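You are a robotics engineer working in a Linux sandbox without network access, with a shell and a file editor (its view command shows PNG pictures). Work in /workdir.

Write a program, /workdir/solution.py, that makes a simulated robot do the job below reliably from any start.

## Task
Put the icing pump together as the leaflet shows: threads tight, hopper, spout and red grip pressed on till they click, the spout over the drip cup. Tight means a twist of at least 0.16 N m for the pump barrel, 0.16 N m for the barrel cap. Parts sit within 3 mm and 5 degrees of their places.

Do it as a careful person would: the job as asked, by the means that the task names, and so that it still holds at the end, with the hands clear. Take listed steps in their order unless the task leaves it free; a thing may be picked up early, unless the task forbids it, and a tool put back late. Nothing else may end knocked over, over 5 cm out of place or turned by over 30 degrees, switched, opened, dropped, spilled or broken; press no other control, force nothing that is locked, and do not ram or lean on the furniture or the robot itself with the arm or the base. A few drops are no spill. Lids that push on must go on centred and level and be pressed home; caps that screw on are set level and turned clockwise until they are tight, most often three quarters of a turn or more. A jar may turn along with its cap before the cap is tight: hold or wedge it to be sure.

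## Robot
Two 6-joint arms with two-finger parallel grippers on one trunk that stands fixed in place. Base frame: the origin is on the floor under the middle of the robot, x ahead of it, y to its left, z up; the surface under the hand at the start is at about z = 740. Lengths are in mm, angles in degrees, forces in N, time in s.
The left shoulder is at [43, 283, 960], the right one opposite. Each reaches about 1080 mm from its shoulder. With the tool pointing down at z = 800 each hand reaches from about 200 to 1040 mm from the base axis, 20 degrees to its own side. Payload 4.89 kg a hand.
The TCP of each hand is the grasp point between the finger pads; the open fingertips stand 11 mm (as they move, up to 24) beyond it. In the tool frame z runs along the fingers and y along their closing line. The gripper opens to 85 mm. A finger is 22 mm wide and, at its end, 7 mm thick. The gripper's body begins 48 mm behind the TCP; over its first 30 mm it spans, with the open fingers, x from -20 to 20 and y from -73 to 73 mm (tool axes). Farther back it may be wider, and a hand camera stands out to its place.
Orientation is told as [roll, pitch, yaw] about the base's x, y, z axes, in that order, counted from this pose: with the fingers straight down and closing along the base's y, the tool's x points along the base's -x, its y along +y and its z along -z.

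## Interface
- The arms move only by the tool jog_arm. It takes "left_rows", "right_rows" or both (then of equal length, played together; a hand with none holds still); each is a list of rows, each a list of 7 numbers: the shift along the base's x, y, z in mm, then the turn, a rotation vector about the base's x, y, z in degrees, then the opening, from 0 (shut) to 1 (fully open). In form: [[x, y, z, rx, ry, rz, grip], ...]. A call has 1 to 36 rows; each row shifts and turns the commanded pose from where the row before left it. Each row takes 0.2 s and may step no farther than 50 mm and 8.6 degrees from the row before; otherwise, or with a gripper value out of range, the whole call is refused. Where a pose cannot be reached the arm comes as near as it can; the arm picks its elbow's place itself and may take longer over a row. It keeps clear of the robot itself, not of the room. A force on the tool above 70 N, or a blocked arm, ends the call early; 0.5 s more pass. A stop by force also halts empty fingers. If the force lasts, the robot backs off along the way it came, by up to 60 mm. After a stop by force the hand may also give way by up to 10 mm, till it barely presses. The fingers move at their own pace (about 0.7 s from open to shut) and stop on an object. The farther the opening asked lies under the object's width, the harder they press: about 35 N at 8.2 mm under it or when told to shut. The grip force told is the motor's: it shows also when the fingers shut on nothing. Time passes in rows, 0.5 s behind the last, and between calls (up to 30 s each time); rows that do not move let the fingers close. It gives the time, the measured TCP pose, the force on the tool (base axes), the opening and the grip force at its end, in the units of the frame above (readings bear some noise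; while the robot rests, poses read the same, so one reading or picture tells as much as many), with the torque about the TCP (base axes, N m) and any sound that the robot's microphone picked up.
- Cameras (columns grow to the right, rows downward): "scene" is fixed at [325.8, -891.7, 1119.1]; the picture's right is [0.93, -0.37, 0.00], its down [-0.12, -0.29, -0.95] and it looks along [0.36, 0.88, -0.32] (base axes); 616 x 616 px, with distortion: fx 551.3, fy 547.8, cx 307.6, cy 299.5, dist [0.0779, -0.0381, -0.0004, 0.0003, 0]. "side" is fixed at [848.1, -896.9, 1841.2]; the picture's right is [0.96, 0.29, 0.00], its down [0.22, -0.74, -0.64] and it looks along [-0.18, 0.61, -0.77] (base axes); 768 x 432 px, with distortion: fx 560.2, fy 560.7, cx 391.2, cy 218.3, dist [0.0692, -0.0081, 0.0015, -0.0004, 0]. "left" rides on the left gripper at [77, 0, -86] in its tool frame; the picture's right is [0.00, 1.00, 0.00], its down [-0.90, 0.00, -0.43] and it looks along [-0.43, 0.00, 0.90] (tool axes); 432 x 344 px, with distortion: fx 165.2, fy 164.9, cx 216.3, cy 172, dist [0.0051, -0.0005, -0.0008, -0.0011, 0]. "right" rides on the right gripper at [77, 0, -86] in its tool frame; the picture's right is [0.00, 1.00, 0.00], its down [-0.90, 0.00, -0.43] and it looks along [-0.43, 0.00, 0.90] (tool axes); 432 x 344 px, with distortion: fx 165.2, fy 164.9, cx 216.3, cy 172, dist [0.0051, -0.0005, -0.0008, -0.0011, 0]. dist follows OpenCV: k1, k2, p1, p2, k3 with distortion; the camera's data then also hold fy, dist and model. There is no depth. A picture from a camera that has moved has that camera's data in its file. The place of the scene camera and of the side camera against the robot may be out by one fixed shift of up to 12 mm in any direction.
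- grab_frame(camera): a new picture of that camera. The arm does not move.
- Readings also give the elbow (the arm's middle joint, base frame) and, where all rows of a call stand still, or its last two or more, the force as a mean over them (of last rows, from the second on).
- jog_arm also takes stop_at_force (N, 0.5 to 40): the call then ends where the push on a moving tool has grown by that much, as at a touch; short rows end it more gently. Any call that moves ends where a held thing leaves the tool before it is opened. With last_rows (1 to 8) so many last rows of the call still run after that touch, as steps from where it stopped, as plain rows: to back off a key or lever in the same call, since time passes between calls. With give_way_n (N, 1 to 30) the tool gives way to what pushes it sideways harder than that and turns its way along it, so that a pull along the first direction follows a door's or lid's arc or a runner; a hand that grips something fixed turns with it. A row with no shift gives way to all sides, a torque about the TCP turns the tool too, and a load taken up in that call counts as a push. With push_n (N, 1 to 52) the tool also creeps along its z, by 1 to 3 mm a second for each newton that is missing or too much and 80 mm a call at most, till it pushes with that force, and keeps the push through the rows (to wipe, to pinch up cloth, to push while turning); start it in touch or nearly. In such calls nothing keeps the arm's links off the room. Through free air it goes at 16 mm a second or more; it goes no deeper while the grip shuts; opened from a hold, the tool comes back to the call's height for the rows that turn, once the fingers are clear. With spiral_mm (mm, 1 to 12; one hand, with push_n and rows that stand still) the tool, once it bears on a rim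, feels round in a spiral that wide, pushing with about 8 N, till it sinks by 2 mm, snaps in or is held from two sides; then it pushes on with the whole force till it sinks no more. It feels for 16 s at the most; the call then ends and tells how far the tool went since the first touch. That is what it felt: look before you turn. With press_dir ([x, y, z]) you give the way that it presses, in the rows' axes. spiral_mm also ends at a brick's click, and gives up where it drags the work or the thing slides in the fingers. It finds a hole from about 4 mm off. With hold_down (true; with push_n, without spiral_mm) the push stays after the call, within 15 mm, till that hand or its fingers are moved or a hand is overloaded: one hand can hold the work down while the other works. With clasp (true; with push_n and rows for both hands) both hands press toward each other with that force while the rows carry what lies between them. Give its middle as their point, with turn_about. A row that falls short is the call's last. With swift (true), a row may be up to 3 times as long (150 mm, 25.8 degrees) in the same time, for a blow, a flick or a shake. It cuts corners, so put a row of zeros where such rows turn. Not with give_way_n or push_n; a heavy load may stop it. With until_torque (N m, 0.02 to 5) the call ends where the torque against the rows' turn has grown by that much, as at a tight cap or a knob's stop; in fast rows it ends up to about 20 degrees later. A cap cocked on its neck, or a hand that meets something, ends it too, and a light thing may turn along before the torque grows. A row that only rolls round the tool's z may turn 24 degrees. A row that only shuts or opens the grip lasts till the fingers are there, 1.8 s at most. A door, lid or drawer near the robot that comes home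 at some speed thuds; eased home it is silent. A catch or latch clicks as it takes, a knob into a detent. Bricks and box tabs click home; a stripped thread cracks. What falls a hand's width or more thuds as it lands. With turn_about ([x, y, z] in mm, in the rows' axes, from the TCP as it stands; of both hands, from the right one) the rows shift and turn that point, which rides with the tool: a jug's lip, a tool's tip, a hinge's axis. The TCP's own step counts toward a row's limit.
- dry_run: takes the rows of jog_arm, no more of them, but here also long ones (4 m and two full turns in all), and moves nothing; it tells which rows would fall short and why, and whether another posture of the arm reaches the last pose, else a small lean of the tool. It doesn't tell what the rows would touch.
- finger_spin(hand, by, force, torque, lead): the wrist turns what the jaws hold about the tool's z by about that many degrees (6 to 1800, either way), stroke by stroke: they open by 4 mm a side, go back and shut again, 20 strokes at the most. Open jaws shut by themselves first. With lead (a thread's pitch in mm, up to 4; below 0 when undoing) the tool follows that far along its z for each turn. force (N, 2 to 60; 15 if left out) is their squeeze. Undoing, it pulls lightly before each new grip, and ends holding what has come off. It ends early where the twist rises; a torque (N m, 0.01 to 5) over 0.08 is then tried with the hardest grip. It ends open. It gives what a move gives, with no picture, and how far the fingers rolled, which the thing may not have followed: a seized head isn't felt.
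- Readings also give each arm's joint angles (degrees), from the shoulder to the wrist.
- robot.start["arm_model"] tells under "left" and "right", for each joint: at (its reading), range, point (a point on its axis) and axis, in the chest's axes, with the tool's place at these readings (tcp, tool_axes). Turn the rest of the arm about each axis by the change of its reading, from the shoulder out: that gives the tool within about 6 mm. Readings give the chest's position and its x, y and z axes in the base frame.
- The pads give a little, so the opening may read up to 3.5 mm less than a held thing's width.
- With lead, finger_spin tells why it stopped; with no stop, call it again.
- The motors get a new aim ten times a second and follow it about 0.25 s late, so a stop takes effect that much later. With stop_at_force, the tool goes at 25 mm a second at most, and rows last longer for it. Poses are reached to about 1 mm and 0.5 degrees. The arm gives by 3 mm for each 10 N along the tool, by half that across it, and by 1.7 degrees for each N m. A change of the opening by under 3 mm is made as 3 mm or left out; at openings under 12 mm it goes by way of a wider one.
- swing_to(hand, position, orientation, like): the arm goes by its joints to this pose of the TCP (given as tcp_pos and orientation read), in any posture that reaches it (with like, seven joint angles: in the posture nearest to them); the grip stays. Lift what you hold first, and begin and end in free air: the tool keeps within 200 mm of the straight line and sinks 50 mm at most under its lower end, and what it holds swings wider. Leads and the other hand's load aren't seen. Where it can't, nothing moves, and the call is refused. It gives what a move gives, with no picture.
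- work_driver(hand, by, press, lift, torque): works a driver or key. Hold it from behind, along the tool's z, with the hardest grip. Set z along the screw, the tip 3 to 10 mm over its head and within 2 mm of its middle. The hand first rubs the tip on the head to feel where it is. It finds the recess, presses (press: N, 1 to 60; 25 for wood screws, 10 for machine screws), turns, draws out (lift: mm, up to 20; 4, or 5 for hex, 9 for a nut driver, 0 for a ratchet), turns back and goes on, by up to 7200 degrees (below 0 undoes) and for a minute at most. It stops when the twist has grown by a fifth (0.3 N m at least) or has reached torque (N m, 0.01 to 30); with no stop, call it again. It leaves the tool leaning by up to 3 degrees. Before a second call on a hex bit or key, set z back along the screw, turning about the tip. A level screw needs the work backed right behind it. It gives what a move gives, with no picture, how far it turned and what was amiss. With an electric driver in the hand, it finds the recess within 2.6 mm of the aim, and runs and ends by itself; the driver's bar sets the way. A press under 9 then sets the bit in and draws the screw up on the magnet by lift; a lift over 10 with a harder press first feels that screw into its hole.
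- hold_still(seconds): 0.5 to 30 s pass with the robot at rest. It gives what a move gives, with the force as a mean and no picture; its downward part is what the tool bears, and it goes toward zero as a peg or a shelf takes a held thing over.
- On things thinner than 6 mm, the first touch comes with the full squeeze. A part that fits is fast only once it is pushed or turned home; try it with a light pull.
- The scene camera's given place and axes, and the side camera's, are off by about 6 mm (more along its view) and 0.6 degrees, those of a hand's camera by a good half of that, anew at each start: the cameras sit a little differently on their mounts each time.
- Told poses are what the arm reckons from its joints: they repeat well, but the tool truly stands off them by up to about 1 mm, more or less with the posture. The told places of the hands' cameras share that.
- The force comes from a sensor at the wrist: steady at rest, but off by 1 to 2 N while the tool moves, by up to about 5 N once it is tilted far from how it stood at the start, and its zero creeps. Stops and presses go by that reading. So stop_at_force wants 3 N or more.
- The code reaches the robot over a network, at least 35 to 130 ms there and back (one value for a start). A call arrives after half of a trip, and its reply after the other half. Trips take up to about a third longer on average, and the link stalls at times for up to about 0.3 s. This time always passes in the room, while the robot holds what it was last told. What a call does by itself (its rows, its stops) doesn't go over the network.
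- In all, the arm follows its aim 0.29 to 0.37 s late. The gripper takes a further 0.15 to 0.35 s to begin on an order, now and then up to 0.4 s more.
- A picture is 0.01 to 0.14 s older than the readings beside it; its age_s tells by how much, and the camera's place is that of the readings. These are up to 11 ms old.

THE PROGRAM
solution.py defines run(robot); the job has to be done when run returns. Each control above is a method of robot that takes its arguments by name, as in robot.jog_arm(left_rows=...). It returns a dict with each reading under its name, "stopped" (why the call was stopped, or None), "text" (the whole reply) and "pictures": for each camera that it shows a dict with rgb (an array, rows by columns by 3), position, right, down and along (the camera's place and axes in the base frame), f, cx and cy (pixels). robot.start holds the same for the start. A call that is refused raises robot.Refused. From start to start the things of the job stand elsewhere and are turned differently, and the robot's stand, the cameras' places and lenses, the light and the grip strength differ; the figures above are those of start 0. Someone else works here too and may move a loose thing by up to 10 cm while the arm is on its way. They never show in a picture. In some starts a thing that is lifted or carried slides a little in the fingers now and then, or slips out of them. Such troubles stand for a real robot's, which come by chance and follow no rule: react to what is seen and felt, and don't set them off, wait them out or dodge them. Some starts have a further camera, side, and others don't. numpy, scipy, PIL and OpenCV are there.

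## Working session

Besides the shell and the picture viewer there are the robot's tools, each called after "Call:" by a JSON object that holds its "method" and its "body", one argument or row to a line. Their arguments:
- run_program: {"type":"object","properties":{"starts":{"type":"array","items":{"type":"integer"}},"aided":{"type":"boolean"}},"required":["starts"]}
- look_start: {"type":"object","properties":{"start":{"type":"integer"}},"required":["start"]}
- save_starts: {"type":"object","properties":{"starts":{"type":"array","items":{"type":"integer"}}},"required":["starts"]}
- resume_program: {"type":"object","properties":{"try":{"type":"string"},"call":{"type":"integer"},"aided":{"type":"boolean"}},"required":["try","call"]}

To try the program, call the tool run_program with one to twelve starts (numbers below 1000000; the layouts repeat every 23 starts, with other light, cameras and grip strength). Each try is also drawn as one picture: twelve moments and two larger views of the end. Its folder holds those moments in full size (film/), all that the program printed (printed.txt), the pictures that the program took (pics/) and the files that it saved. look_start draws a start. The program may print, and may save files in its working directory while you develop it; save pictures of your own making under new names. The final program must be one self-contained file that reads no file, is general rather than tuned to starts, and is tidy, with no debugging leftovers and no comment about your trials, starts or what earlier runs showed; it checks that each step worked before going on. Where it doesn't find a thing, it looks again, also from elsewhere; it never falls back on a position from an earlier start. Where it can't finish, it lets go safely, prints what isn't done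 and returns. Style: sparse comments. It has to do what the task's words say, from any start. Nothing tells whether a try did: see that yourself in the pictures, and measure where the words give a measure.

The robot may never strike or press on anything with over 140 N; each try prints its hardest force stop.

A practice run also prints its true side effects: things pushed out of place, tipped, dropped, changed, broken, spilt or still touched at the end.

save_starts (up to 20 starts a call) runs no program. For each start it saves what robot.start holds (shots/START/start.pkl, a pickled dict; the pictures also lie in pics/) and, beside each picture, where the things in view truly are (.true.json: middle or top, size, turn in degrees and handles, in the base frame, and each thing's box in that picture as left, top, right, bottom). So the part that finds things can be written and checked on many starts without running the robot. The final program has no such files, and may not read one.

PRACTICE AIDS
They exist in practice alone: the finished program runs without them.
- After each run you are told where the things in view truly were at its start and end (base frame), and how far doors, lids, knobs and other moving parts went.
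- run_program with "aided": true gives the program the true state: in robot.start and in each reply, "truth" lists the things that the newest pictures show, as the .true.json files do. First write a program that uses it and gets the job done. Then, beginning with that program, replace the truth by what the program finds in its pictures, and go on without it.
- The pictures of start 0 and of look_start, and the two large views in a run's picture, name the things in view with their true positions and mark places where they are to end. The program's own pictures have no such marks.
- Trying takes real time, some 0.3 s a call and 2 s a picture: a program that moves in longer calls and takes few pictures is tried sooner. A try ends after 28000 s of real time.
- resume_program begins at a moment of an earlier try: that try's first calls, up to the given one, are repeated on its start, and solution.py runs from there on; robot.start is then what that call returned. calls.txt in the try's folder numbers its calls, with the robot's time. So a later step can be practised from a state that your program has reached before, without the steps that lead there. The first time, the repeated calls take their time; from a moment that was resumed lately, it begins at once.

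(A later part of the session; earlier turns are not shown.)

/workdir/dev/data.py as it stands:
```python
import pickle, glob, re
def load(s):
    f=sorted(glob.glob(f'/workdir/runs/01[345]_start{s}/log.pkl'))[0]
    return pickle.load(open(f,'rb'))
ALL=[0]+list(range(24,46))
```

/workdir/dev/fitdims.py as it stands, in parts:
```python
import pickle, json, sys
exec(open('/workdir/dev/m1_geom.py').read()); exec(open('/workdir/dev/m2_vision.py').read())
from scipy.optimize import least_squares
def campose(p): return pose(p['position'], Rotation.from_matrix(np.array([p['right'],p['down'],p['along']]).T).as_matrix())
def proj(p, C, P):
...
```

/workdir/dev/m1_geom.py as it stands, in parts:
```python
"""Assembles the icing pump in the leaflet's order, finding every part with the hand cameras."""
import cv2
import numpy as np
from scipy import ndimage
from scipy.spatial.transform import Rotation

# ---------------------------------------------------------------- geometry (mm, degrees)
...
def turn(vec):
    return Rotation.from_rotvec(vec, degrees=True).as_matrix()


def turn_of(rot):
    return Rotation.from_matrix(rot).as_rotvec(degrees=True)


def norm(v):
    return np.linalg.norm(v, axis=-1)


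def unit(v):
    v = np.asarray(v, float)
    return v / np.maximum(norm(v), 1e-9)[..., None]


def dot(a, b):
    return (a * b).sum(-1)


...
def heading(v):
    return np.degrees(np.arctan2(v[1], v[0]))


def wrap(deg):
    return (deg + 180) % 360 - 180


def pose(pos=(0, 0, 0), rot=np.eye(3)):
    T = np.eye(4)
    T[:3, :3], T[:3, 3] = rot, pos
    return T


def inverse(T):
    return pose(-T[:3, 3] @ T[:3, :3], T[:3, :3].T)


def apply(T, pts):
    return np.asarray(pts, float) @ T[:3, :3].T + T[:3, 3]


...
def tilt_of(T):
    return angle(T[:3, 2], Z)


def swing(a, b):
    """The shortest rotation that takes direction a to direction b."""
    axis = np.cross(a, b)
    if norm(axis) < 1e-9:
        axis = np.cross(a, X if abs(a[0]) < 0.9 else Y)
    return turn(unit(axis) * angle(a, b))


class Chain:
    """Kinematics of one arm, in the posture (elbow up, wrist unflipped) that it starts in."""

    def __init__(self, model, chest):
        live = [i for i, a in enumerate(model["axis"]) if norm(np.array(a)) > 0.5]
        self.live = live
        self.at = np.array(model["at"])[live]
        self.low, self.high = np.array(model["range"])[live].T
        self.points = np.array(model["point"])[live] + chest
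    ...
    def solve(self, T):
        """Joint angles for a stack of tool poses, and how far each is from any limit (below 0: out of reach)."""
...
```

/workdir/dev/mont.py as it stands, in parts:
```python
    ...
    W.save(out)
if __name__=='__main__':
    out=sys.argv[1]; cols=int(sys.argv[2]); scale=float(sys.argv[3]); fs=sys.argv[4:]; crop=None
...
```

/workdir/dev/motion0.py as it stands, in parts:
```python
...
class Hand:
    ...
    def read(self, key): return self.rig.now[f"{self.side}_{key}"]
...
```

```bash
cd /workdir; cat > dev/m2_vision.py <<'E'


# ---------------------------------------------------------------- shapes

class Shape:
    """A rigid body of turned pieces and boxes, which knows its edges as seen from any place."""

    CELL = 0.25

    def __init__(self):
        self.rings, self.walls, self.lines, self.turned, self.boxes, self.sheets = [], [], [], [], [], []

    def lathe(self, profile, place=np.eye(4), soft=(), clear=False):
        """Adds the solid whose section is the (r, z) profile; the points listed in soft make no edge."""
        p = np.array(profile, float)
        self.rings += [(place, r, z) for i, (r, z) in enumerate(p) if r > 0 and i not in soft]
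        self.walls += [(place, *a, *b) for a, b in zip(p, p[1:]) if b[1] > a[1] and a[0] + b[0] > 0]
        for a, b in zip(p, p[1:]):
            self.sheets += [apply(place, circle(r, z, 3)) for r, z in np.linspace(a, b, int(norm(b - a) / 3) + 2)]
        if not clear:
            low = p[:, 1].min()
            mask = np.zeros((int(np.ptp(p[:, 1]) / self.CELL) + 12, int(p[:, 0].max() / self.CELL) + 12), np.uint8)
            cv2.fillPoly(mask, [np.int32(((p - [0, low]) / self.CELL + [0, 4]) * 16)], 1, shift=4)
            self.turned.append((inverse(place), low, cv2.erode(mask, np.ones((3, 3), np.uint8)) > 0))
        return self

    def rod(self, a, b, r):
        a, b = np.array(a, float), np.array(b, float)
        return self.lathe([(0, 0), (r, 0), (r, norm(b - a)), (0, norm(b - a))], pose(a, swing(Z, b - a)), soft=(1, 2))

    def box(self, low, high, trim=0.0):
        low, high = np.array(low, float), np.array(high, float)
        self.boxes.append((low + 0.3, high - 0.3))
        for z in (low[2], high[2]):
            self.lines += [([low[0] + trim, y, z], [high[0] - trim, y, z]) for y in (low[1], high[1])]
            self.lines += [([x, low[1] + trim, z], [x, high[1] - trim, z]) for x in (low[0], high[0])]
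        pts = grid(*(np.linspace(a, b, int((b - a) / 4) + 2) for a, b in zip(low, high)))
        self.sheets.append(pts[((pts == high) | (pts == low))[:, :2].any(1) | (pts[:, 2] == high[2])])
        return self

    @cached_property
    def skin(self):
        return np.vstack(self.sheets)

    @cached_property
    def hull(self):
        return self.skin[ConvexHull(self.skin).vertices]

    @cached_property
    def centre(self):
        return (self.skin.min(0) + self.skin.max(0)) / 2

    @cached_property
    def radius(self):
        return norm(self.hull - self.centre).max()

    def holds(self, pts):
        inside = np.zeros(pts.shape[:-1], bool)
        for back, low, mask in self.turned:
            p = apply(back, pts)
            row = np.clip((p[..., 2] - low) / self.CELL + 4.5, 0, mask.shape[0] - 1).astype(int)
            col = np.minimum(np.hypot(p[..., 0], p[..., 1]) / self.CELL + 0.5, mask.shape[1] - 1).astype(int)
            inside |= mask[row, col]
        for low, high in self.boxes:
            inside |= ((pts > low) & (pts < high)).all(-1)
        return inside

    def outline(self, eye, gap):
        """Points about gap apart on the edges seen from eye, and the edges' directions there."""
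        pts, ways, lines = [], [], list(self.lines)
        for place, r, z in self.rings:
            p = circle(r, z, gap)
            pts.append(apply(place, p))
            ways.append(np.c_[-p[:, 1], p[:, 0], 0 * p[:, 2]] / r @ place[:3, :3].T)
        for place, r0, z0, r1, z1 in self.walls:
            e = apply(inverse(place), eye)
            c = (r0 + (r1 - r0) / (z1 - z0) * (e[2] - z0)) / max(np.hypot(e[0], e[1]), 1e-6)
            if abs(c) < 1:
                for t in np.arctan2(e[1], e[0]) + np.arccos(c) * np.array([1, -1]):
                    lines.append(apply(place, [[r * np.cos(t), r * np.sin(t), z] for r, z in ((r0, z0), (r1, z1))]))
        for a, b in np.array(lines).reshape(-1, 2, 3):
            n = int(round(norm(b - a) / gap))
            pts.append(a + np.outer((np.arange(n) + 0.5) / max(n, 1), b - a))
            ways.append(np.tile(unit(b - a), (n, 1)))
        pts, ways = np.vstack(pts), np.vstack(ways)
        rays = pts[:, None] + unit(eye - pts)[:, None] * np.cumsum(np.linspace(0.7, 5.0, 32))[:, None]
        seen = ~self.holds(rays).any(1)
        return pts[seen], ways[seen]

    @cached_property
    def sketches(self):
        """Outlines of one length from all round, and a tree that picks one by the direction of view."""
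        k = np.arange(200) + 0.5
        z = 1 - 2 * k / len(k)
        sides = np.c_[np.sqrt(1 - z * z) * np.cos(2.4 * k), np.sqrt(1 - z * z) * np.sin(2.4 * k), z]
        table = []
        for side in sides:
            edge = np.stack(self.outline(self.centre + side * 230, self.radius / 12))
            table.append(edge[:, np.linspace(0, edge.shape[1] - 1, 48).astype(int)])
        return cKDTree(sides), np.float32(table)


# ---------------------------------------------------------------- seeing

# ranges of hue, saturation and brightness
COLOURS = {
    "red": ((-16, 16), (0.4, 1), (0.15, 9)),
    "maroon": ((-20, 16), (0.2, 1), (0.15, 9)),
    "yellow": ((38, 60), (0.45, 1), (0.25, 9)),
    "green": ((110, 165), (0.33, 1), (0.1, 9)),
    "blue": ((200, 225), (0.44, 1), (0.2, 9)),
    "slate": ((185, 220), (0.15, 0.42), (0.2, 9)),
    "black": ((-60, 300), (0, 0.22), (0, 0.38)),
    "white": ((-60, 300), (0, 0.15), (0.36, 9)),
    "grey": ((-60, 300), (0, 0.2), (0.15, 9)),
}
MOUNT = pose([77, 0, -86], Rotation.from_matrix(np.array([[0, 1, 0], [-0.9, 0, -0.436], [-0.436, 0, 0.9]]).T).as_matrix())


class Camera:
    """A hand camera's own faults: how far its mount is off, and its colour cast."""

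    def __init__(self):
        self.error, self.white = np.eye(4), np.ones(3)

    def balance(self, views):
        px = np.vstack([v.rgb[:190:3, ::3].reshape(-1, 3) for v in views])
        px = px[(px.max(1) > 0.55) & (px.max(1) < 0.95) & (np.ptp(px, axis=1) < 0.25 * px.max(1))]
        if len(px) > 500:
            self.white = np.median(px / px.mean(1, keepdims=True), 0)


class View:
    """One picture of a hand camera, freed of distortion."""

    BINS = 8

    def __init__(self, picture, camera, width):
        self.camera, self.width, self.tints = camera, width, {}
        self.told = pose(picture["position"], Rotation.from_matrix(np.array([picture[k] for k in ("right", "down", "along")]).T).as_matrix())
        self.focal = np.float32([picture["f"], picture.get("fy", picture["f"])])
        self.middle = np.float32([picture["cx"], picture["cy"]])
        K = np.vstack([np.c_[np.diag(self.focal), self.middle], Z])
        self.size = np.array(picture["rgb"].shape[1::-1])
        maps = cv2.initUndistortRectifyMap(K, np.array(picture.get("dist", [0.0] * 5), float), None, K, tuple(self.size), cv2.CV_32FC1)
        self.rgb = cv2.remap(np.float32(picture["rgb"]) / 255, *maps, cv2.INTER_CUBIC, borderMode=cv2.BORDER_REPLICATE).clip(0, 1)
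        self.soft = cv2.GaussianBlur(np.sqrt(self.rgb), (0, 0), 0.6)

    @property
    def place(self):
        return self.told @ self.camera.error

    @property
    def eye(self):
        return self.place[:3, 3]

    def pixels(self, pts):
        return pts[..., :2] / np.maximum(pts[..., 2:], 1) * self.focal + self.middle

    def project(self, pts):
        return self.pixels(apply(inverse(self.place), pts))

    def at(self, image, uv, *layer):
        col, row = (np.clip(uv[..., k] + 0.5, 0, self.size[k] - 1).astype(np.int32) for k in (0, 1))
        return image[(*layer, row, col)]

    def free(self, things=()):
        """Where the picture shows neither the fingers nor these things."""
        mask = np.zeros(self.size[::-1], np.uint8)
        mask[3:280, 3:-3] = 1
        clouds = [apply(inverse(MOUNT @ self.camera.error), c) for c in finger_corners(self.width)]
        for pts in clouds + [apply(inverse(self.place) @ t.pose, t.shape.hull) for t in things]:
            if (pts[:, 2] > 5).any():
                cv2.fillConvexPoly(mask, cv2.convexHull(np.int32(self.pixels(pts).clip(-2e4, 2e4).round())), 0)
        return cv2.erode(mask, np.ones((5, 5), np.uint8)) > 0

    def tint(self, colour):
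        if colour not in self.tints:
            hsv = cv2.cvtColor(np.float32(cv2.GaussianBlur(self.rgb, (0, 0), 0.7) / self.camera.white), cv2.COLOR_RGB2HSV)
            hsv[..., 0] = (hsv[..., 0] + 60) % 360 - 60
            low, high = np.array(COLOURS[colour]).T
            self.tints[colour] = ((hsv >= low) & (hsv <= high)).all(-1)
        return self.tints[colour]

    @cached_property
    def response(self):
        """For each direction, how near each pixel is to an edge that runs that way (in hundredths)."""
        gx, gy = (cv2.Sobel(self.soft, cv2.CV_32F, *d, scale=0.125) for d in ((1, 0), (0, 1)))
        a, b = dot(gx, gx) - dot(gy, gy), 2 * dot(gx, gy)
        size, across = np.hypot(a, b) ** 0.5, np.arctan2(b, a) / 2
        v, u = np.indices(size.shape, np.float32)
        sides = [cv2.remap(size, u + s * np.cos(across), v + s * np.sin(across), cv2.INTER_LINEAR) for s in (-1, 1)]
        edge = np.clip((size - 0.01) / 0.025, 0, 1) * (size >= np.maximum(*sides))
        layers = [edge * np.clip(-np.cos(2 * (across - np.pi * k / self.BINS)), 0, 1) ** 3 for k in range(self.BINS)]
        layers = np.array([np.minimum(3 * cv2.GaussianBlur(np.float32(m), (0, 0), 1.2), 1) for m in layers])
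        return np.int8(100 * (layers - cv2.GaussianBlur(layers.mean(0), (0, 0), 5)))

    def bins(self, way):
        return np.round(np.arctan2(way[..., 1], way[..., 0]) * (self.BINS / np.pi)).astype(np.int32) % self.BINS

    def edges(self, shape, T, free, reach, slide=0):
        """Pairs outline points with the picture's edges within reach pixels: points, normals, offsets, weights.

        With slide, the outline is first shifted as a whole, by up to so many pixels, to where it fits best."""
        eye = apply(inverse(T), self.eye)
        pts, ways = shape.outline(eye, max(shape.radius / 40, 1.5 * norm(eye - shape.centre) / self.focal[0]))
        uv = self.project(apply(T, pts))
        along = unit(self.project(apply(T, pts + 0.1 * ways)) - uv)
        pts = apply(T, pts)
        keep = self.at(free, uv) & ((pts - self.eye) @ self.place[:3, 2] > 20)
        pts, uv, along = pts[keep], uv[keep], along[keep]
        if not len(pts):
            return pts, uv, np.zeros(0), np.zeros(0)
        normal, shift = along[:, ::-1] * [1, -1], np.zeros(2)
        if slide:
            shifts = grid(*[np.arange(-slide, slide + 1)] * 2)
            shift = shifts[self.at(self.response, uv + shifts[:, None], self.bins(along)).sum(1).argmax()]
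        s = np.arange(-reach - 1, reach + 1.01, 0.5)
        line = (uv + shift)[:, None] + normal[:, None] * s[:, None]
        cuts = [cv2.remap(self.soft, np.float32(line + k * along[:, None]), None, cv2.INTER_CUBIC) for k in (-1, 0, 1)]
        mean = sum(cuts) / 3
        step = norm(mean[:, 2:] - mean[:, :-2])
        skew = norm(cuts[2] - cuts[0])[:, 2:-2] / 2
        before, here, after, s = step[:, :-2], step[:, 1:-1], step[:, 2:], s[2:-2]
        strength = np.clip((here - 1.5 * skew - 0.005) / 0.03, 0, 1) * (here >= after) * (here > before)
        best = np.arange(len(pts)), (strength * np.minimum(here, 0.1) ** 0.5 * np.exp(-2 * (s / reach) ** 2)).argmax(1)
        fine = np.clip(0.25 * (before - after) / np.minimum(before - 2 * here + after, -1e-6), -0.25, 0.25)
        return pts, normal, s[best[1]] + fine[best] + normal @ shift, strength[best]


class Sight:
    """A set of views, each with the area in which a thing can be seen among the others."""

    def __init__(self, views, others=()):
        self.views = [(v, v.free(others)) for v in views]

    def fit(self, thing, T, slack=(9, 9, 9, 9, 9, 9), reaches=(4, 3, 2, 1.5, 1.5), slide=0, axes=np.eye(3), camera=None):
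        """The pose near T whose outline fits best. slack (mm, degrees, along axes) holds it back; a camera given is set right too."""
        stiff = 1 / np.square(np.r_[slack, [6.0] * 3 + [0.8] * 3 if camera else [1e-5] * 6])
        total = np.zeros(12)
        for turn_number, reach in enumerate(reaches):
            middle, rows, offs, weights = apply(T, thing.shape.centre), [], [], []
            for view, free in self.views:
                pts, normal, off, weight = view.edges(thing.shape, T, free, reach, slide * (turn_number == 0))
                seen, g = apply(inverse(view.place), pts), normal * view.focal
                g = np.c_[g, -dot(g, seen[:, :2]) / seen[:, 2]] / seen[:, 2:]
                world = g @ view.place[:3, :3].T
                rows.append(np.c_[world @ axes, np.radians(np.cross(pts - middle, world)) @ axes, -g, -np.radians(np.cross(seen, g))])
                offs.append(off)
                weights.append(weight)
            J, off, weight = np.vstack(rows), np.concatenate(offs), np.concatenate(weights)
            x = np.zeros(12)
            for scale in (reach + slide * (turn_number == 0), reach / 2, reach / 3, reach / 3):
                w = weight / (1 + ((off - J @ x) / scale) ** 2)
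                x = np.linalg.solve(J.T * w @ J + np.diag(stiff), J.T @ (w * off) - stiff * total)
            total += x
            rot = turn(axes @ x[3:6])
            T = pose(middle - rot @ middle + axes @ x[:3], rot) @ T
            if camera:
                camera.error = camera.error @ pose(x[6:9], turn(x[9:]))
        return T

    def support(self, thing, T):
        """The share of the outline that lies on edges, lessened where the colour is wrong."""
        hits, total, tinted = 0.0, 0.0, []
        for view, free in self.views:
            _, _, off, weight = view.edges(thing.shape, T, free, 1.5)
            hits, total = hits + (weight * np.exp(-(off / 0.9) ** 2)).sum(), total + len(off)
            uv = view.project(apply(T, thing.core))
            tinted += list(view.at(view.tint(thing.colour), uv)[view.at(free, uv)])
        return hits / (total + 20) * min(1.0, sum(tinted) / (len(tinted) + 1) / 0.6)

    def rate(self, thing, rot, middle, thin=1):
        """Like support, but rough and for many poses, given as rotations and places of the thing's centre."""
        shape = thing.shape
        tree, table = shape.sketches
        hits, total, tinted, tried = np.zeros((4, len(rot)), np.float32)
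        for view, free in self.views:
            centre = np.float32(apply(inverse(view.place), middle))
            near = (centre[:, 2] > 30) & (norm(centre) < 330 + 1.5 * shape.radius)
            near = np.flatnonzero(near & (abs(view.pixels(centre) - view.size / 2) < view.size * 0.6).all(1))
            for i in np.array_split(near, len(near) // 4000 + 1):
                R, c = np.float32(rot[i].transpose(0, 2, 1) @ view.place[:3, :3]), centre[i, None]
                edge = table[tree.query(-unit((R @ c.transpose(0, 2, 1))[..., 0]))[1]][:, :, ::thin]
                pts = (edge[:, 0] - np.float32(shape.centre)) @ R + c
                uv = view.pixels(pts)
                ok = view.at(free, uv)
                hits[i] += (view.at(view.response, uv, view.bins(view.pixels(pts + edge[:, 1] @ R) - uv)) * ok).sum(1)
                total[i] += ok.sum(1)
                uv = view.pixels(np.float32(thing.core[::thin] - shape.centre) @ R + c)
                ok = view.at(free, uv)
                tinted[i] += (view.at(view.tint(thing.colour), uv) & ok).sum(1)
                tried[i] += ok.sum(1)
        return (hits / 100 / (total + 48 / thin) + 0.1) * np.minimum(1, tinted / (tried + 1) / 0.7)

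    def likely(self, thing, spots):
        """For each spot, how much of the thing's colour and how many edges the views show round it."""
        tinted, busy, seen = np.zeros((3, len(spots)))
        for view, free in self.views:
            uv, far = view.project(spots), (spots - view.eye) @ view.place[:3, 2]
            ok = view.at(free, uv) & (far > 30) & (norm(spots - view.eye) < 330 + thing.shape.radius)
            blur = (int(thing.shape.radius * 1.2) | 1,) * 2
            tinted += ok * view.at(cv2.blur(np.float32(view.tint(thing.colour) & free), blur), uv)
            busy += ok * view.at(cv2.blur(np.float32(view.response.max(0) * free), blur), uv)
            seen += ok
        return np.sqrt(tinted * np.maximum(busy, 0)) / (seen + 0.5)

    def search(self, thing, spots, rng, keep=5):
        """The best fits, as (support, pose), of the thing resting in any way at any of these spots on the floor."""
        shape, found = thing.shape, []
        spots = spots[np.argsort(-self.likely(thing, spots + Z * min(shape.radius / 2, 20)))[:thing.spots]]
        for rots in thing.rests:
            rot = np.repeat(rots, len(spots), 0)
            middle = np.tile(spots, (len(rots), 1)) - Z * ((shape.hull - shape.centre) @ rots[0][2]).min()
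            first = np.argsort(-self.rate(thing, rot, middle, thin=2))[:2000]
            first = first[distinct(rot[first], middle[first], thing, 6, 40)]
            found.append((rot[first], middle[first]))
        rot, middle = (np.vstack(a) for a in zip(*found))
        for spread in (1.0, 1.0, 0.7, 0.5, 0.4, 0.3):
            jitter = rng.normal(size=(2, len(rot), 16, 3)) * spread * (np.arange(16) > 0)[:, None]
            rots = turn(jitter[0].reshape(-1, 3) * min(8, 250 / shape.radius)) @ np.repeat(rot, 16, 0)
            middles = (middle[:, None] + jitter[1] * 2).reshape(-1, 3)
            score = self.rate(thing, rots, middles).reshape(-1, 16)
            best = (np.arange(len(rot)) * 16 + score.argmax(1))[np.argsort(-score.max(1))]
            rot, middle = rots[best], middles[best]
        fits = []
        for i in distinct(rot, middle, thing, 8, keep):
            close = self.near(middle[i], shape.radius)
            T = close.fit(thing, pose(middle[i] - rot[i] @ shape.centre, rot[i]), reaches=(3, 2, 1.5, 1.5))
            fits.append((close.support(thing, T), T))
        return sorted(fits, key=lambda f: -f[0])

    def near(self, point, radius):
        """The few views that show this place best."""
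        close = Sight([])
        seeing = [(v, f) for v, f in self.views if v.at(f, v.project(point)) or radius > 100]
        close.views = sorted(seeing, key=lambda s: norm(s[0].eye - point))[:4 if radius < 100 else 8] or self.views[:1]
        return close


def distinct(rot, middle, thing, apart, count):
    """The first poses of a list that differ from all those taken before them."""
    taken, left = [], np.ones(len(rot), bool)
    while left.any() and len(taken) < count:
        i = left.argmax()
        taken.append(i)
        alike = dot(rot[:, :, thing.telling], rot[i, :, thing.telling]) > 0.85
        left &= ~(alike & (norm(middle - middle[i]) < apart) & (dot(rot[:, :, 2], rot[i, :, 2]) > 0.85))
    return taken
E
python - <<'E'
import re
s=open('/workdir/dev/m1_geom.py').read()
s=s.replace('''import cv2
import numpy as np
from scipy import ndimage
from scipy.spatial.transform import Rotation
''','''from functools import cached_property

import cv2
import numpy as np
from scipy.spatial import ConvexHull, cKDTree
from scipy.spatial.transform import Rotation
''')
s=s.replace('''class Chain:''','''def grid(*axes):
    return np.stack(np.meshgrid(*axes, indexing="ij"), -1).reshape(-1, len(axes))


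def circle(r, z, gap):
    t = np.linspace(0, 2 * np.pi, max(8, int(2 * np.pi * r / gap)), endpoint=False)
    return np.c_[r * np.cos(t), r * np.sin(t), z + 0 * t]


# ---------------------------------------------------------------- the robot's build

def fingertip(width):
    """How far the fingertips stand beyond the TCP."""
    return 57.15 * np.sqrt(1 - ((width / 2 - 5.9) / 57.15) ** 2) - 32.8


def finger_links(width):
    """The links of one finger as slabs: both ends in the tool's (y, z), the radius, and half the width in x."""
    y, z = width / 2, fingertip(width)
    knuckle = (55 + width / 12, -63 - width / 3.6)
    return [((y + 3.5, z - 3), (y + 3.5, z - 34), 3.5, 11), ((y + 8, z - 11), (y + 9, z - 44), 6, 11.5),
            ((y + 7, z - 44.5), (y + 25.7, z - 51), 6, 13.5), ((y + 7, z - 44.5), (12.7, -76.6), 6, 19.5),
            ((y + 25.7, z - 51), knuckle, 7, 13.5), ((0, -58), (15, -58), 10, 20)]


def finger_corners(width):
    clouds = []
    for a, b, r, half in finger_links(width):
        pts = np.vstack([grid([-half, half], [y - r, y + r], [z - r, z + r]) for y, z in (a, b)])
        clouds += [pts, pts * [1, -1, 1]]
    return clouds


class Chain:''')
open('/workdir/dev/m1_geom.py','w').write(s)
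E
cat > dev/m3_things.py <<'E'


# ---------------------------------------------------------------- the things of the job

TABLE = 740.0


class Thing:
    """A thing to be found. ups: the directions in it that can point up at rest; core: points inside it of its colour."""

    def __init__(self, name, shape, colour, core, ups=((0, 0, 1),), yaws=None, spots=2500):
        self.name, self.shape, self.colour, self.spots, self.pose = name, shape, colour, spots, None
        self.core = np.vstack([circle(r, z, 99) for r, z in core]) if len(core[0]) == 2 else np.array(core, float)
        self.round = yaws is None
        self.telling = 2 if self.round else 1
        self.rests = []
        for up in unit(ups):
            turns = [0] if self.round and abs(up[2]) > 0.99 else range(0, 360, 15) if self.round else yaws
            self.rests.append(turn(np.outer(turns, Z)) @ swing(up, Z))

    @property
    def middle(self):
        return apply(self.pose, self.shape.centre)


def turned(name, profile, colour, core, tilts, **more):
    shape = profile if isinstance(profile, Shape) else Shape().lathe(profile)
    return Thing(name, shape, colour, core, [turn(Y * t) @ Z for t in tilts], **more)


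def make_base():
    shape = Shape().box([-128.2, -78.7, 7], [128.2, 78.7, 15.6], trim=8).box([-110, 0, 18], [110, 60, 50])
    shape.lathe([(17.9, 50), (17.9, 74), (14.1, 74), (14.1, 50)], pose([-78, 30, 0]), soft=(3,))
    shape.lathe([(0, 50), (15.8, 50), (15.8, 58.5), (0, 58.5)], pose([10, 30, 0]))
    shape.lathe([(13.1, 50), (13.1, 73), (8.8, 73), (8.8, 50)], pose([85, 30, 0]), soft=(3,))
    shape.lathe([(29.7, 18), (29.7, 22.5), (25, 22.5), (25, 18)], pose([85, -46, 0]))
    return Thing("base", shape, "maroon", grid(np.linspace(-115, 40, 8), [-65, -40], [15]), yaws=range(0, 360, 4), spots=900)


def make_board(peg, height):
    shape = Shape().box([-130, -140, 0], [130, 140, 10], trim=4)
    return Thing("board", shape, "slate", grid([-122, -60, 60, 122], [-132, -60, 60, 132], [10]), yaws=range(-112, -67, 3), spots=2500)


def make_leaflet():
    shape, corners = Shape(), [(-210, -96, 0), (210, -96, 0), (210, 92, 263), (-210, 92, 263)]
    shape.lines = list(zip(corners, corners[1:] + corners[:1]))
    sheet = grid(np.linspace(-210, 210, 71), np.linspace(0, 1, 55)) @ [[1, 0, 0], [0, 188, 263]] - [0, 96, 0]
    shape.sheets = [sheet, sheet[::9] * [1, 1, 0]]
    return Thing("leaflet", shape, "white", grid([-204, 204], [0.05, 0.15, 0.25, 0.35]) @ [[1, 0, 0], [0, 188, 263]] - [0, 96, 0],
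                 yaws=range(-100, -79, 2), spots=9000)


def make_parts():
    barrel = Shape().lathe([(17, 0), (22.5, 0), (22.5, 14), (20, 14), (17, 14)], soft=(4,))
    barrel.lathe([(20, 14), (20, 63)], soft=(0, 1), clear=True).lathe([(16.7, 63), (20, 63), (20, 75), (16.7, 75)], soft=(0,))
    hopper = Shape().lathe([(17.8, 0), (23.5, 0), (23.5, 23.3), (17.8, 23.3)])
    hopper.lathe([(22, 23.3), (43.5, 51.3), (43.5, 82.4)], soft=(0, 2), clear=True)
    hopper.lathe([(39.5, 82.4), (44, 82.4), (44, 88), (39.5, 88)], soft=(0, 1))
    spout = Shape().lathe([(0, 25), (14.9, 25), (14.9, 0), (18, 0), (18, 45.4), (0, 45.4)], soft=(1,))
    tube = [(0, 0, 45), (0, 0, 56), (0, -6, 66), (0, -20, 71.5), (0, -70, 70), (0, -78, 64), (0, -78, 45)]
    for a, b in zip(tube, tube[1:]):
        spout.rod(a, b, 5)
    parts = [
        turned("barrel", barrel, "grey", [(10, 30), (10, 50)], (0, 92, 180)),
        turned("piston", Shape().lathe([(0, 0), (13.3, 0), (15, 2), (15, 14.3), (3.9, 14.3), (3.9, 100), (0, 100)], soft=(2,)),
               "white", [(11, 7)], (0, 97)),
        turned("cap", [(4.85, 11.3), (22, 11.3), (22, 0), (25, 0), (25, 16), (4.85, 16)], "black", [(12, 14), (20, 14)], (0, 90, 180)),
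        turned("collar", [(4.7, 0), (12, 0), (12, 14), (4.7, 14)], "yellow", [(9, 4), (9, 10)], (0, 90), spots=500),
        turned("grip", Shape().lathe([(0, 12), (4.3, 12), (4.3, 0), (11, 0), (11, 11.8), (18, 15.5), (18, 24.8), (12.2, 29.7), (0, 30)],
                                     soft=(1, 6, 7)), "red", [(8, 6), (14, 20)], (0, 66, 180), spots=700),
        turned("inlet valve", Shape().lathe([(0, 0), (10, 0), (12, 2), (12, 13.4), (6.75, 13.4), (5.8, 38), (0, 38)], soft=(2,)),
               "red", [(8, 7), (3, 28)], (0, 103, 180), spots=700),
        turned("outlet valve", Shape().lathe([(0, 0), (6, 0), (8, 2), (8, 13.4), (6.25, 13.4), (5.3, 38), (0, 38)], soft=(2,)),
               "green", [(5, 7), (3, 28)], (0, 96, 180), spots=500),
        turned("ring", [(18.7, 0), (26, 0), (26, 9), (18.7, 9)], "blue", [(22, 3), (22, 6)], (0, 90), spots=700),
        turned("cup", Shape().lathe([(0, 0), (22.8, 0), (24.4, 1.5), (24.4, 30), (21, 30), (21, 3), (0, 3)], soft=(2,)),
               "white", [(22, 25), (12, 2)], (0, 90, 180)),
        Thing("spout", spout, "grey", [(10, 15), (10, 35)], [(0, 0, 1), (1, 0.25, 0), (-1, 0.25, 0), (0, -1, 0), (0, 1, 0.2)], range(0, 360, 12)),
        turned("hopper", hopper, "grey", [(21, 12)], (0, 68, 180)),
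        turned("lid", Shape().lathe([(0, 0), (37.5, 0), (39.6, 2), (39.6, 7.1), (46, 7.1), (46, 12.2), (10, 12.2), (10, 30), (0, 30)], soft=(2, 3)),
               "white", [(20, 9), (40, 9)], (0, 154)),
    ]
    return {p.name: p for p in parts}
E
cat > dev/lib.py <<'E'
import sys, time, pickle, os
sys.path.insert(0,'/workdir/dev')
from data import *
for f in ('m1_geom','m2_vision','m3_things'): exec(compile(open(f'/workdir/dev/{f}.py').read(),f,'exec'))
from PIL import Image
NAMES={'barrel':'pump barrel','cap':'barrel cap','collar':'stroke collar','grip':'plunger grip','ring':'gasket ring','cup':'drip cup','lid':'hopper lid','base':'pump base','leaflet':'pump leaflet'}
def tname(n): return NAMES.get(n,n)
def views_of(d):
    cams={s:Camera() for s in('left','right')}; V=[]
    for l in d['log']:
        v=View(l['pic'],cams[l['side']],l['width']); v.tag,v.side=l['tag'],l['side']; V.append(v)
    for s in cams: cams[s].balance([v for v in V if v.side==s and v.tag=='survey'])
    return cams,V
def draw(v,items,scale=2,box=None,free=None):
    im=np.uint8(cv2.resize(v.rgb,None,fx=scale,fy=scale,interpolation=cv2.INTER_CUBIC).clip(0,1)*255)
    if free is not None: im[cv2.resize(np.uint8(free),None,fx=scale,fy=scale,interpolation=cv2.INTER_NEAREST)==0,2]=120
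    for sh,T in items:
        e=apply(inverse(T),v.eye); pts,_=sh.outline(e,norm(e-sh.centre)/165/scale*3); uv=v.project(apply(T,pts))
        for a,b in (uv+0.5)*scale-0.5:
            if 0<=a<im.shape[1]-1 and 0<=b<im.shape[0]-1: im[int(round(b)),int(round(a))]=(255,0,255)
    if box:
        c=np.clip(v.project(apply(items[0][1],items[0][0].centre))*scale,0,v.size*scale).astype(int); im=np.pad(im,((box,box),(box,box),(0,0)))[c[1]+box//2:c[1]+box+box//2,c[0]+box//2:c[0]+box+box//2]
    return im
def save(ims,cols,f='/workdir/tmp/m.png'):
    h=max(i.shape[0] for i in ims); w=max(i.shape[1] for i in ims); W=np.zeros((h*((len(ims)+cols-1)//cols),w*cols,3),np.uint8)
    for k,i in enumerate(ims): W[h*(k//cols):h*(k//cols)+i.shape[0],w*(k%cols):w*(k%cols)+i.shape[1]]=i
    Image.fromarray(W).save(f)
def spots_in(x0,x1,y0,y1,step=4,z=740.): return grid(np.arange(x0,x1,step),np.arange(y0,y1,step),[z])
np.set_printoptions(precision=2,suppress=True,linewidth=160)
E
cat > dev/t_base.py <<'E'
exec(open('/workdir/dev/lib.py').read())
base=make_base(); rng=np.random.default_rng(0); out={}
for s in map(int,sys.argv[1:]):
    d=load(s); cams,V=views_of(d); t0=time.process_time(); tr=d['truth']['pump base']
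    S=Sight([v for v in V if v.tag=='survey'])
    f=S.search(base,spots_in(420,850,-250,350,6),rng,keep=3); T=f[0][1]
    line=f"{s} sup {[round(float(a[0]),2) for a in f]} e {(T[:3,3]-tr['centre']+[0,0,37])} t {time.process_time()-t0:.1f}"
    for side in cams:
        B=Sight([v for v in V if v.tag=='base' and v.side==side]); U=pose([*T[:2,3],740],turn(Z*heading(T[:3,0])))
        U=B.fit(base,U,(9,9,3,.3,.3,5),(3,3),slide=12,camera=cams[side]); U=B.fit(base,U,(9,9,3,.3,.3,5),(3,3,2,2,1.5,1.5),slide=4,camera=cams[side])
        line+=f"\n   {side} {B.support(base,U):.2f} e {(U[:3,3]-tr['centre']+[0,0,37])} yaw {wrap(heading(U[:3,0])-tr['yaw']):.1f} tilt {tilt_of(U):.2f} cam {cams[side].error[:3,3]} {turn_of(cams[side].error[:3,:3])}"
        out[side]=(cams[side].error,U)
    print(line,flush=True); pickle.dump(out,open(f'/workdir/tmp/cal{s}.pkl','wb'))
E
python dev/t_base.py 0 24 25 26
```

```text
0 sup [0.35, 0.34, 0.31] e [-1.3   1.84  3.67] t 4.7
   left 0.62 e [-0.56  0.23 -1.55] yaw 0.1 tilt 0.24 cam [ 1.92 -2.42 -3.57] [ 0.06  0.34 -0.29]
   right 0.63 e [ 0.15  0.54 -0.87] yaw -0.2 tilt 0.23 cam [ 3.29 -2.15  7.  ] [ 0.08 -0.09 -0.04]
24 sup [0.38, 0.36, 0.29] e [1.84 1.05 1.4 ] t 3.9
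   left 0.68 e [-0.5   0.72 -1.23] yaw -1.0 tilt 0.09 cam [-2.32 -1.72  0.09] [ 0.28 -0.47  1.1 ]
   right 0.74 e [-0.56 -0.09 -1.68] yaw 0.0 tilt 0.21 cam [4.76 3.12 6.45] [ 0.26 -0.14 -0.09]
25 sup [0.56, 0.52, 0.39] e [ 0.67 -1.27  2.33] t 4.1
   left 0.68 e [ 0.45 -0.99 -1.65] yaw 0.5 tilt 0.08 cam [-0.22 -1.8   4.21] [-0.07  0.16 -0.37]
   right 0.65 e [-0.06  0.41 -0.52] yaw 1.0 tilt 0.17 cam [ 0.02 -3.73 -2.89] [-0.22  0.11 -0.48]
26 sup [0.49, 0.37, 0.28] e [1.08 0.88 2.26] t 3.9
   left 0.69 e [ 0.28  1.11 -1.24] yaw 0.1 tilt 0.13 cam [ 3.17 -5.15  4.52] [-0.44  0.17 -0.59]
   right 0.65 e [-0.31  1.92 -0.08] yaw -0.7 tilt 0.23 cam [ 2.06 -1.69  2.29] [-0.42  0.15  0.3 ]
```

```bash
cd /workdir; cat > dev/t_show.py <<'E'
exec(open('/workdir/dev/lib.py').read())
base=make_base(); s=int(sys.argv[1]); d=load(s); cams,V=views_of(d); c=pickle.load(open(f'/workdir/tmp/cal{s}.pkl','rb'))
for k in cams: cams[k].error=c[k][0]
B=[v for v in V if v.tag=='base' and v.side=='right'][1:5]
save([draw(v,[(base.shape,c['right'][1])],3,free=v.free())[:660,260:1040] for v in B],2)
E
python dev/t_show.py 24
```

```text
(no output)
```

View /workdir/tmp/m.png

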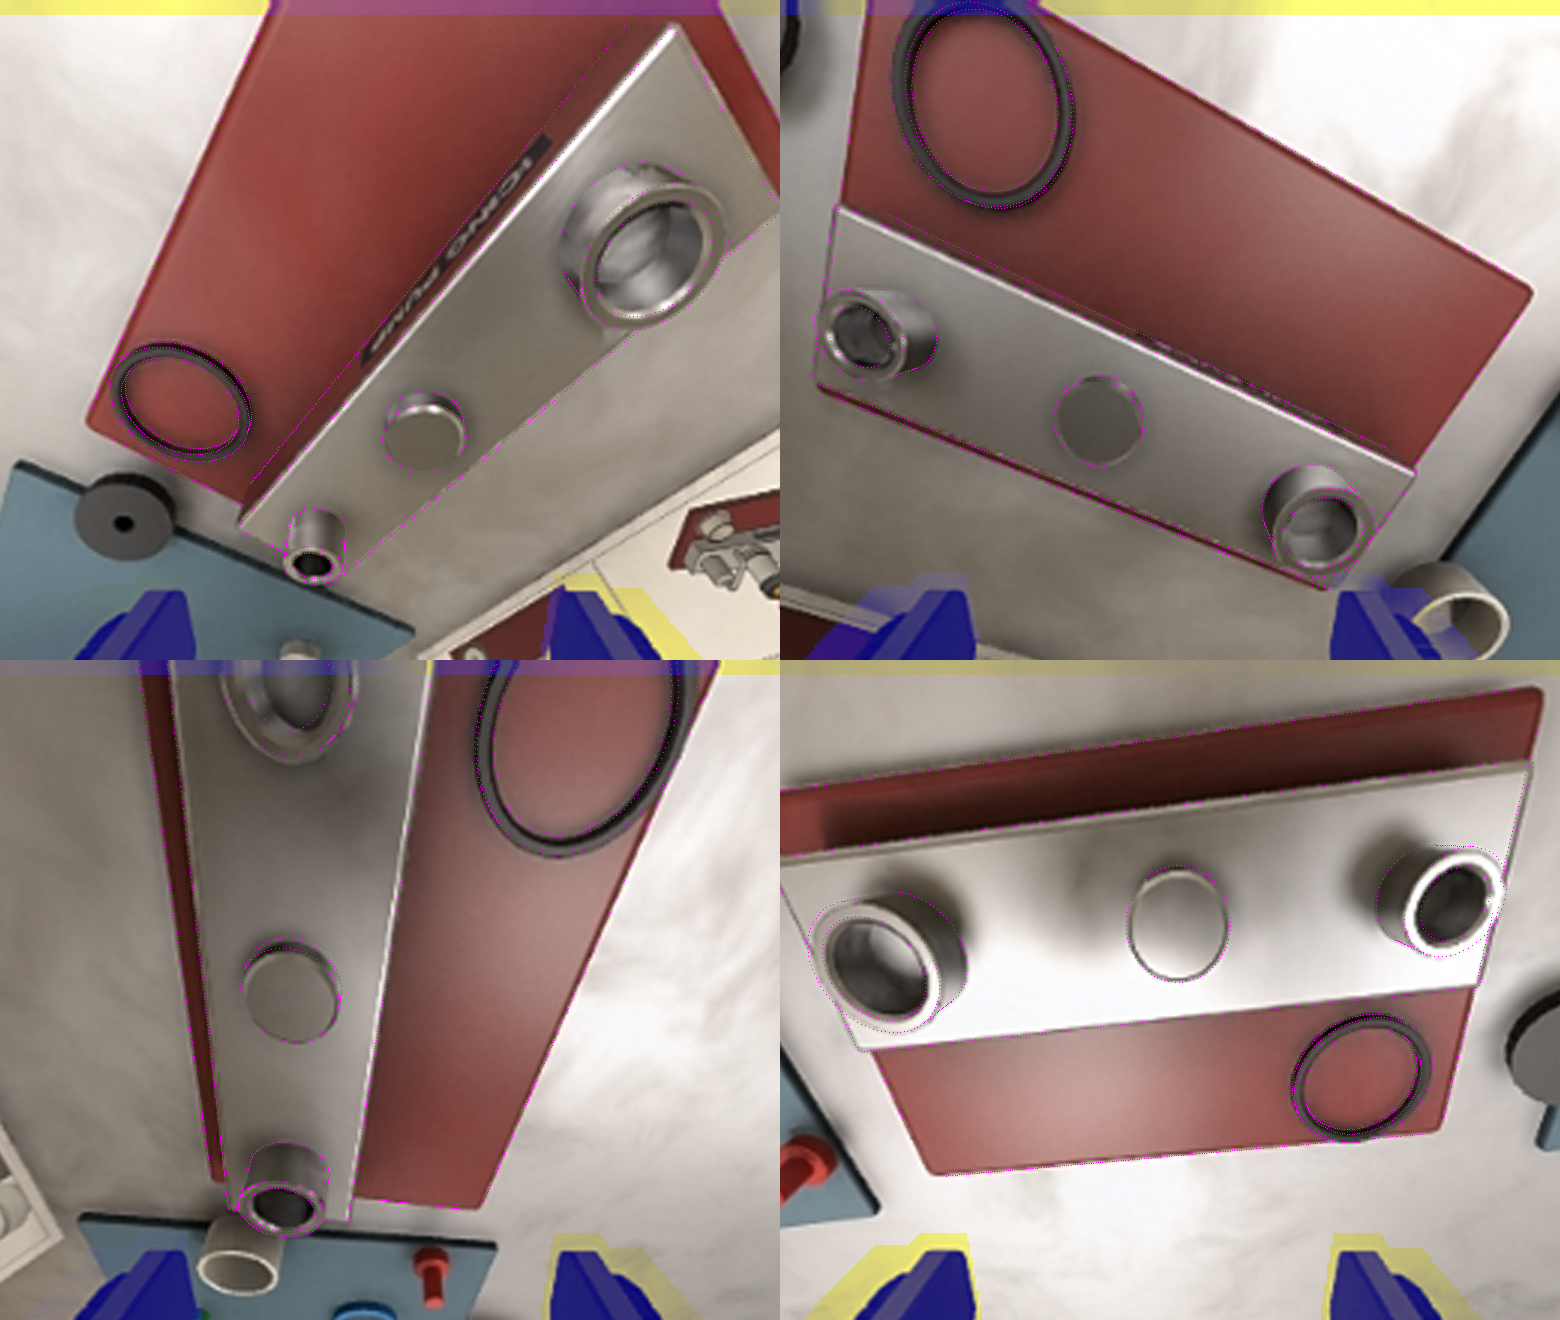

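```bash
cd /workdir; cat > dev/t_cal.py <<'E'
exec(open('/workdir/dev/lib.py').read())
import collections
base=make_base(); rng=np.random.default_rng(0)
def feature_rows(shape,T,S,acc):
    for v,free in S.views:
        pts,n,off,w=v.edges(shape,T,free,1.5)
        if not len(pts): continue
        seen=apply(inverse(v.place),pts); g=n*v.focal; g=np.c_[g,-dot(g,seen[:,:2])/seen[:,2]]/seen[:,2:]; g=g@v.place[:3,:3].T@T[:3,:3]; P=apply(inverse(T),pts); done=np.zeros(len(P),bool)
        for place,r,z in shape.rings:
            q=apply(inverse(place),P); k=(abs(np.hypot(q[:,0],q[:,1])-r)<1e-4)&(abs(q[:,2]-z)<1e-4); done|=k; gl=g@place[:3,:3]
            acc[('ring',tuple(place[:2,3].round()),r,z)].append(np.c_[dot(gl[:,:2],q[:,:2]/r),gl[:,2],off,w][k])
        for a,b in np.array(shape.lines).reshape(-1,2,3):
            u=unit(b-a); k=norm(np.cross(P-a,u))<1e-4; done|=k; lat=abs(np.cross(u,Z))
            acc[('line','x' if lat[0]>.5 else 'y',float(a@lat),a[2])].append(np.c_[g@lat,g[:,2],off,w][k])
        for place,r0,z0,r1,z1 in shape.walls:
            q=apply(inverse(place),P); rr=np.hypot(q[:,0],q[:,1]); k=~done&(q[:,2]>z0)&(q[:,2]<z1)&(abs(rr-(r0+(r1-r0)*(q[:,2]-z0)/(z1-z0)))<1e-3); gl=g@place[:3,:3]
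            acc[('wall',tuple(place[:3,3].round()),r0,z0)].append(np.c_[dot(gl[:,:2],q[:,:2]/np.maximum(rr,1e-6)[:,None]),0*rr,off,w][k])
def report(acc):
    for k,a in acc.items():
        a=np.vstack(a)
        if len(a)<30: continue
        x=np.zeros(2)
        for i in range(8):
            w=a[:,3]/(1+((a[:,2]-a[:,:2]@x)/0.5)**2); x=np.linalg.solve(a[:,:2].T*w@a[:,:2]+np.eye(2)*3,a[:,:2].T@(w*a[:,2]))
        print(k[0],np.array(k[1]),k[2],k[3],'n',len(a),'w %.2f'%a[:,3].mean(),'d',x,'sd %.2f'%(np.sqrt((a[:,3]*(a[:,2]-a[:,:2]@x)**2).sum()/a[:,3].sum())))
if __name__=='__main__':
  acc=collections.defaultdict(list); E=[]
  for s in map(int,sys.argv[1:]):
    d=load(s); cams,V=views_of(d); tr=d['truth']['pump base']; out={}
    T=pose(np.array(tr['centre'])-[0,0,37],turn(Z*tr['yaw']))
    for side in cams:
        B=Sight([v for v in V if v.side==side and (v.tag=='base' or v.tag=='survey' and norm(v.eye-T[:3,3])<380)])
        sl=(9,9,.01,.01,.01,5)
        U=B.fit(base,T,sl,(3,3),slide=12,camera=cams[side]); U=B.fit(base,U,sl,(3,3,2,2,1.5,1.5,1.5),slide=4,camera=cams[side])
        feature_rows(base.shape,U,B,acc); out[side]=(cams[side].error,U); E.append([*(U[:2,3]-T[:2,3]),wrap(heading(U[:3,0])-tr['yaw']),*cams[side].error[:3,3],*turn_of(cams[side].error[:3,:3])])
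    pickle.dump(out,open(f'/workdir/tmp/cal{s}.pkl','wb'))
  report(acc); E=np.array(E); print('mean',E.mean(0),'\nsd',E.std(0),'\nL-R sd',(E[::2]-E[1::2]).std(0)[:3])
E
time python dev/t_cal.py 0 24 25 26 27 28 29 30 31 32 33 34
```

```text
ring [-78.  30.] 17.9 50.0 n 2214 w 0.79 d [-0.12  0.17] sd 0.45
ring [-78.  30.] 17.9 74.0 n 4583 w 0.72 d [ 0.   -0.49] sd 0.64
ring [-78.  30.] 14.1 74.0 n 3523 w 0.89 d [-0.09 -0.19] sd 0.71
ring [10. 30.] 15.8 50.0 n 2015 w 0.87 d [-0.46  0.31] sd 0.47
ring [10. 30.] 15.8 58.5 n 4271 w 0.78 d [-0.18  0.29] sd 0.58
ring [85. 30.] 13.1 50.0 n 1775 w 0.79 d [-0.25  0.18] sd 0.49
ring [85. 30.] 13.1 73.0 n 3226 w 0.66 d [-0.08  0.23] sd 0.62
ring [85. 30.] 8.8 73.0 n 2174 w 0.92 d [ 0.08 -0.76] sd 0.68
ring [ 85. -46.] 29.7 18.0 n 3311 w 0.94 d [0.43 0.28] sd 0.52
ring [ 85. -46.] 29.7 22.5 n 7624 w 0.90 d [-0.11  0.5 ] sd 0.66
ring [ 85. -46.] 25.0 22.5 n 6422 w 0.93 d [-0.02  0.07] sd 0.71
ring [ 85. -46.] 25.0 18.0 n 3779 w 0.98 d [-0.09  0.58] sd 0.38
line y -78.7 7.0 n 1991 w 0.98 d [-0.17 -0.55] sd 0.41
line y 78.7 7.0 n 1843 w 0.98 d [0.38 0.27] sd 0.41
line x -128.2 7.0 n 584 w 0.97 d [-0.96  0.22] sd 0.53
line x 128.2 7.0 n 578 w 0.98 d [1.14 0.39] sd 0.54
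line y -78.7 15.6 n 9893 w 0.99 d [-0.16 -0.46] sd 0.45
line y 78.7 15.6 n 7811 w 0.99 d [ 0.22 -0.22] sd 0.47
line x -128.2 15.6 n 3771 w 0.97 d [-0.3  -0.01] sd 0.51
line x 128.2 15.6 n 3799 w 0.97 d [ 0.25 -0.08] sd 0.47
line y 0.0 18.0 n 5271 w 0.69 d [-0.46  1.22] sd 0.69
line y 60.0 18.0 n 2118 w 0.77 d [0.31 0.59] sd 0.49
line x -110.0 18.0 n 245 w 0.66 d [-1.11 -0.49] sd 0.96
line x 110.0 18.0 n 385 w 0.73 d [ 0.49 -0.55] sd 0.70
line y 0.0 50.0 n 9538 w 0.97 d [-0.11 -1.52] sd 0.62
line y 60.0 50.0 n 8906 w 0.94 d [-0.06 -1.02] sd 0.66
line x -110.0 50.0 n 1754 w 0.84 d [-0.48 -1.01] sd 0.69
line x 110.0 50.0 n 1787 w 0.84 d [ 0.45 -0.35] sd 0.74
wall [-78.  30.   0.] 17.9 50.0 n 1955 w 0.77 d [-0.08  0.  ] sd 0.58
wall [10. 30.  0.] 15.8 50.0 n 658 w 0.86 d [-0.32  0.  ] sd 0.45
wall [85. 30.  0.] 13.1 50.0 n 1912 w 0.76 d [-0.21  0.  ] sd 0.57
wall [ 85. -46.   0.] 29.7 18.0 n 324 w 0.82 d [0.24 0.  ] sd 0.54
mean [-0.01  0.3  -0.01  0.38 -0.23 -0.6  -0.07  0.02 -0.  ] 
sd [0.51 0.61 0.33 2.46 1.99 4.7  0.2  0.24 0.23] 
L-R sd [0.69 0.73 0.15]
real	0m21.787s
user	0m22.531s
sys	0m0.437s
```

```bash
cd /workdir; python - <<'E'
s=open('dev/m3_things.py').read()
a=s.index('    shape = Shape().box([-128.2'); b=s.index('    return Thing("base"')
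s=s[:a]+'''    shape = Shape().box([-128.9, -79, 7], [128.9, 79, 15.4], trim=8).box([-110.4, 0, 18.5], [110.4, 60, 48.9])
    shape.lathe([(17.9, 50), (17.9, 73.6), (14, 73.6), (14, 50)], pose([-78, 30, 0]), soft=(3,))
    shape.lathe([(0, 50.2), (15.5, 50.2), (15.5, 58.8), (0, 58.8)], pose([10, 30, 0]))
    shape.lathe([(13, 50), (13, 72.8), (8.9, 72.8), (8.9, 50)], pose([85, 30, 0]), soft=(3,))
    shape.lathe([(30, 18.3), (29.7, 22.9), (25, 22.9), (25, 18.3)], pose([85, -46, 0]))
'''+s[b:]
open('dev/m3_things.py','w').write(s)
E
(python dev/t_cal.py 0 24 25 26 27 28 29 30 31 32 33 34 | tail -3 ) & python dev/t_cal.py 35 36 37 38 39 40 41 42 43 44 45 | tail -3; wait
cat > dev/t_fing.py <<'E'
exec(open('/workdir/dev/lib.py').read())
sh=Shape(); y0,z=42.5,11
for s in(-1,1): sh.lines+=[((11,s*(y0+1),z),(11,s*(y0+6),z)),((10,s*y0,z),(-10,s*y0,z)),((-11,s*y0,z-2),(-11,s*y0,z-20))]
sh.sheets=[np.array(sh.lines).reshape(-1,3)]
th=Thing('f',sh,'black',[(0,0,0)]); R=[]; ims=[]
for s in ALL:
    d=load(s); cams,V=views_of(d); c=pickle.load(open(f'/workdir/tmp/cal{s}.pkl','rb'))
    for side in cams:
        cams[side].error=c[side][0]; W=[(v,l) for v,l in zip(V,d['log']) if v.side==side][:8]
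        mounts=[inverse(l['tool'])@v.told for v,l in W]
        for v,l in W: v.told=MOUNT
        S=Sight([]); S.views=[(v,np.ones((344,432),bool)) for v,l in W]
        T=S.fit(th,np.eye(4),(9,9,9,.01,.01,.01),(3,2,1.5,1.5)); R.append([*T[:3,3],*(T[:3,3]@MOUNT[:3,:3]),W[0][1]['width']])
        if len(ims)<2: ims.append(draw(W[1][0],[(sh,T)],5)[950:1350,500:1700]); print(np.mean(mounts,0)[:3].round(4).tolist())
R=np.array(R); print('mean',R.mean(0),'sd',R.std(0)); save(ims,1)
E
python dev/t_fing.py
```

```text
mean [-0.3   0.13 -0.09 -0.32  0.77  0.77 -0.06  0.1  -0.01] 
sd [0.33 0.5  0.27 1.9  1.93 3.73 0.22 0.21 0.22] 
L-R sd [0.51 0.52 0.09]
mean [-0.04  0.3   0.05  0.45  0.02 -0.94 -0.01  0.02 -0.05] 
sd [0.52 0.59 0.35 2.42 1.97 4.71 0.21 0.21 0.21] 
L-R sd [0.7  0.7  0.17]
[[-0.0002, -0.9027, -0.4303, 76.8061], [1.0, -0.0001, -0.0002, 0.0017], [0.0002, -0.4303, 0.9027, -85.7254]]
[[-0.0001, -0.9027, -0.4302, 76.7369], [1.0, -0.0001, -0.0002, -0.0454], [0.0002, -0.4302, 0.9027, -85.818]]
mean [ 0.42  0.12 -1.57  0.12  0.3  -1.59 85.17] sd [0.4  0.21 0.71 0.21 0.27 0.77 0.08]
```

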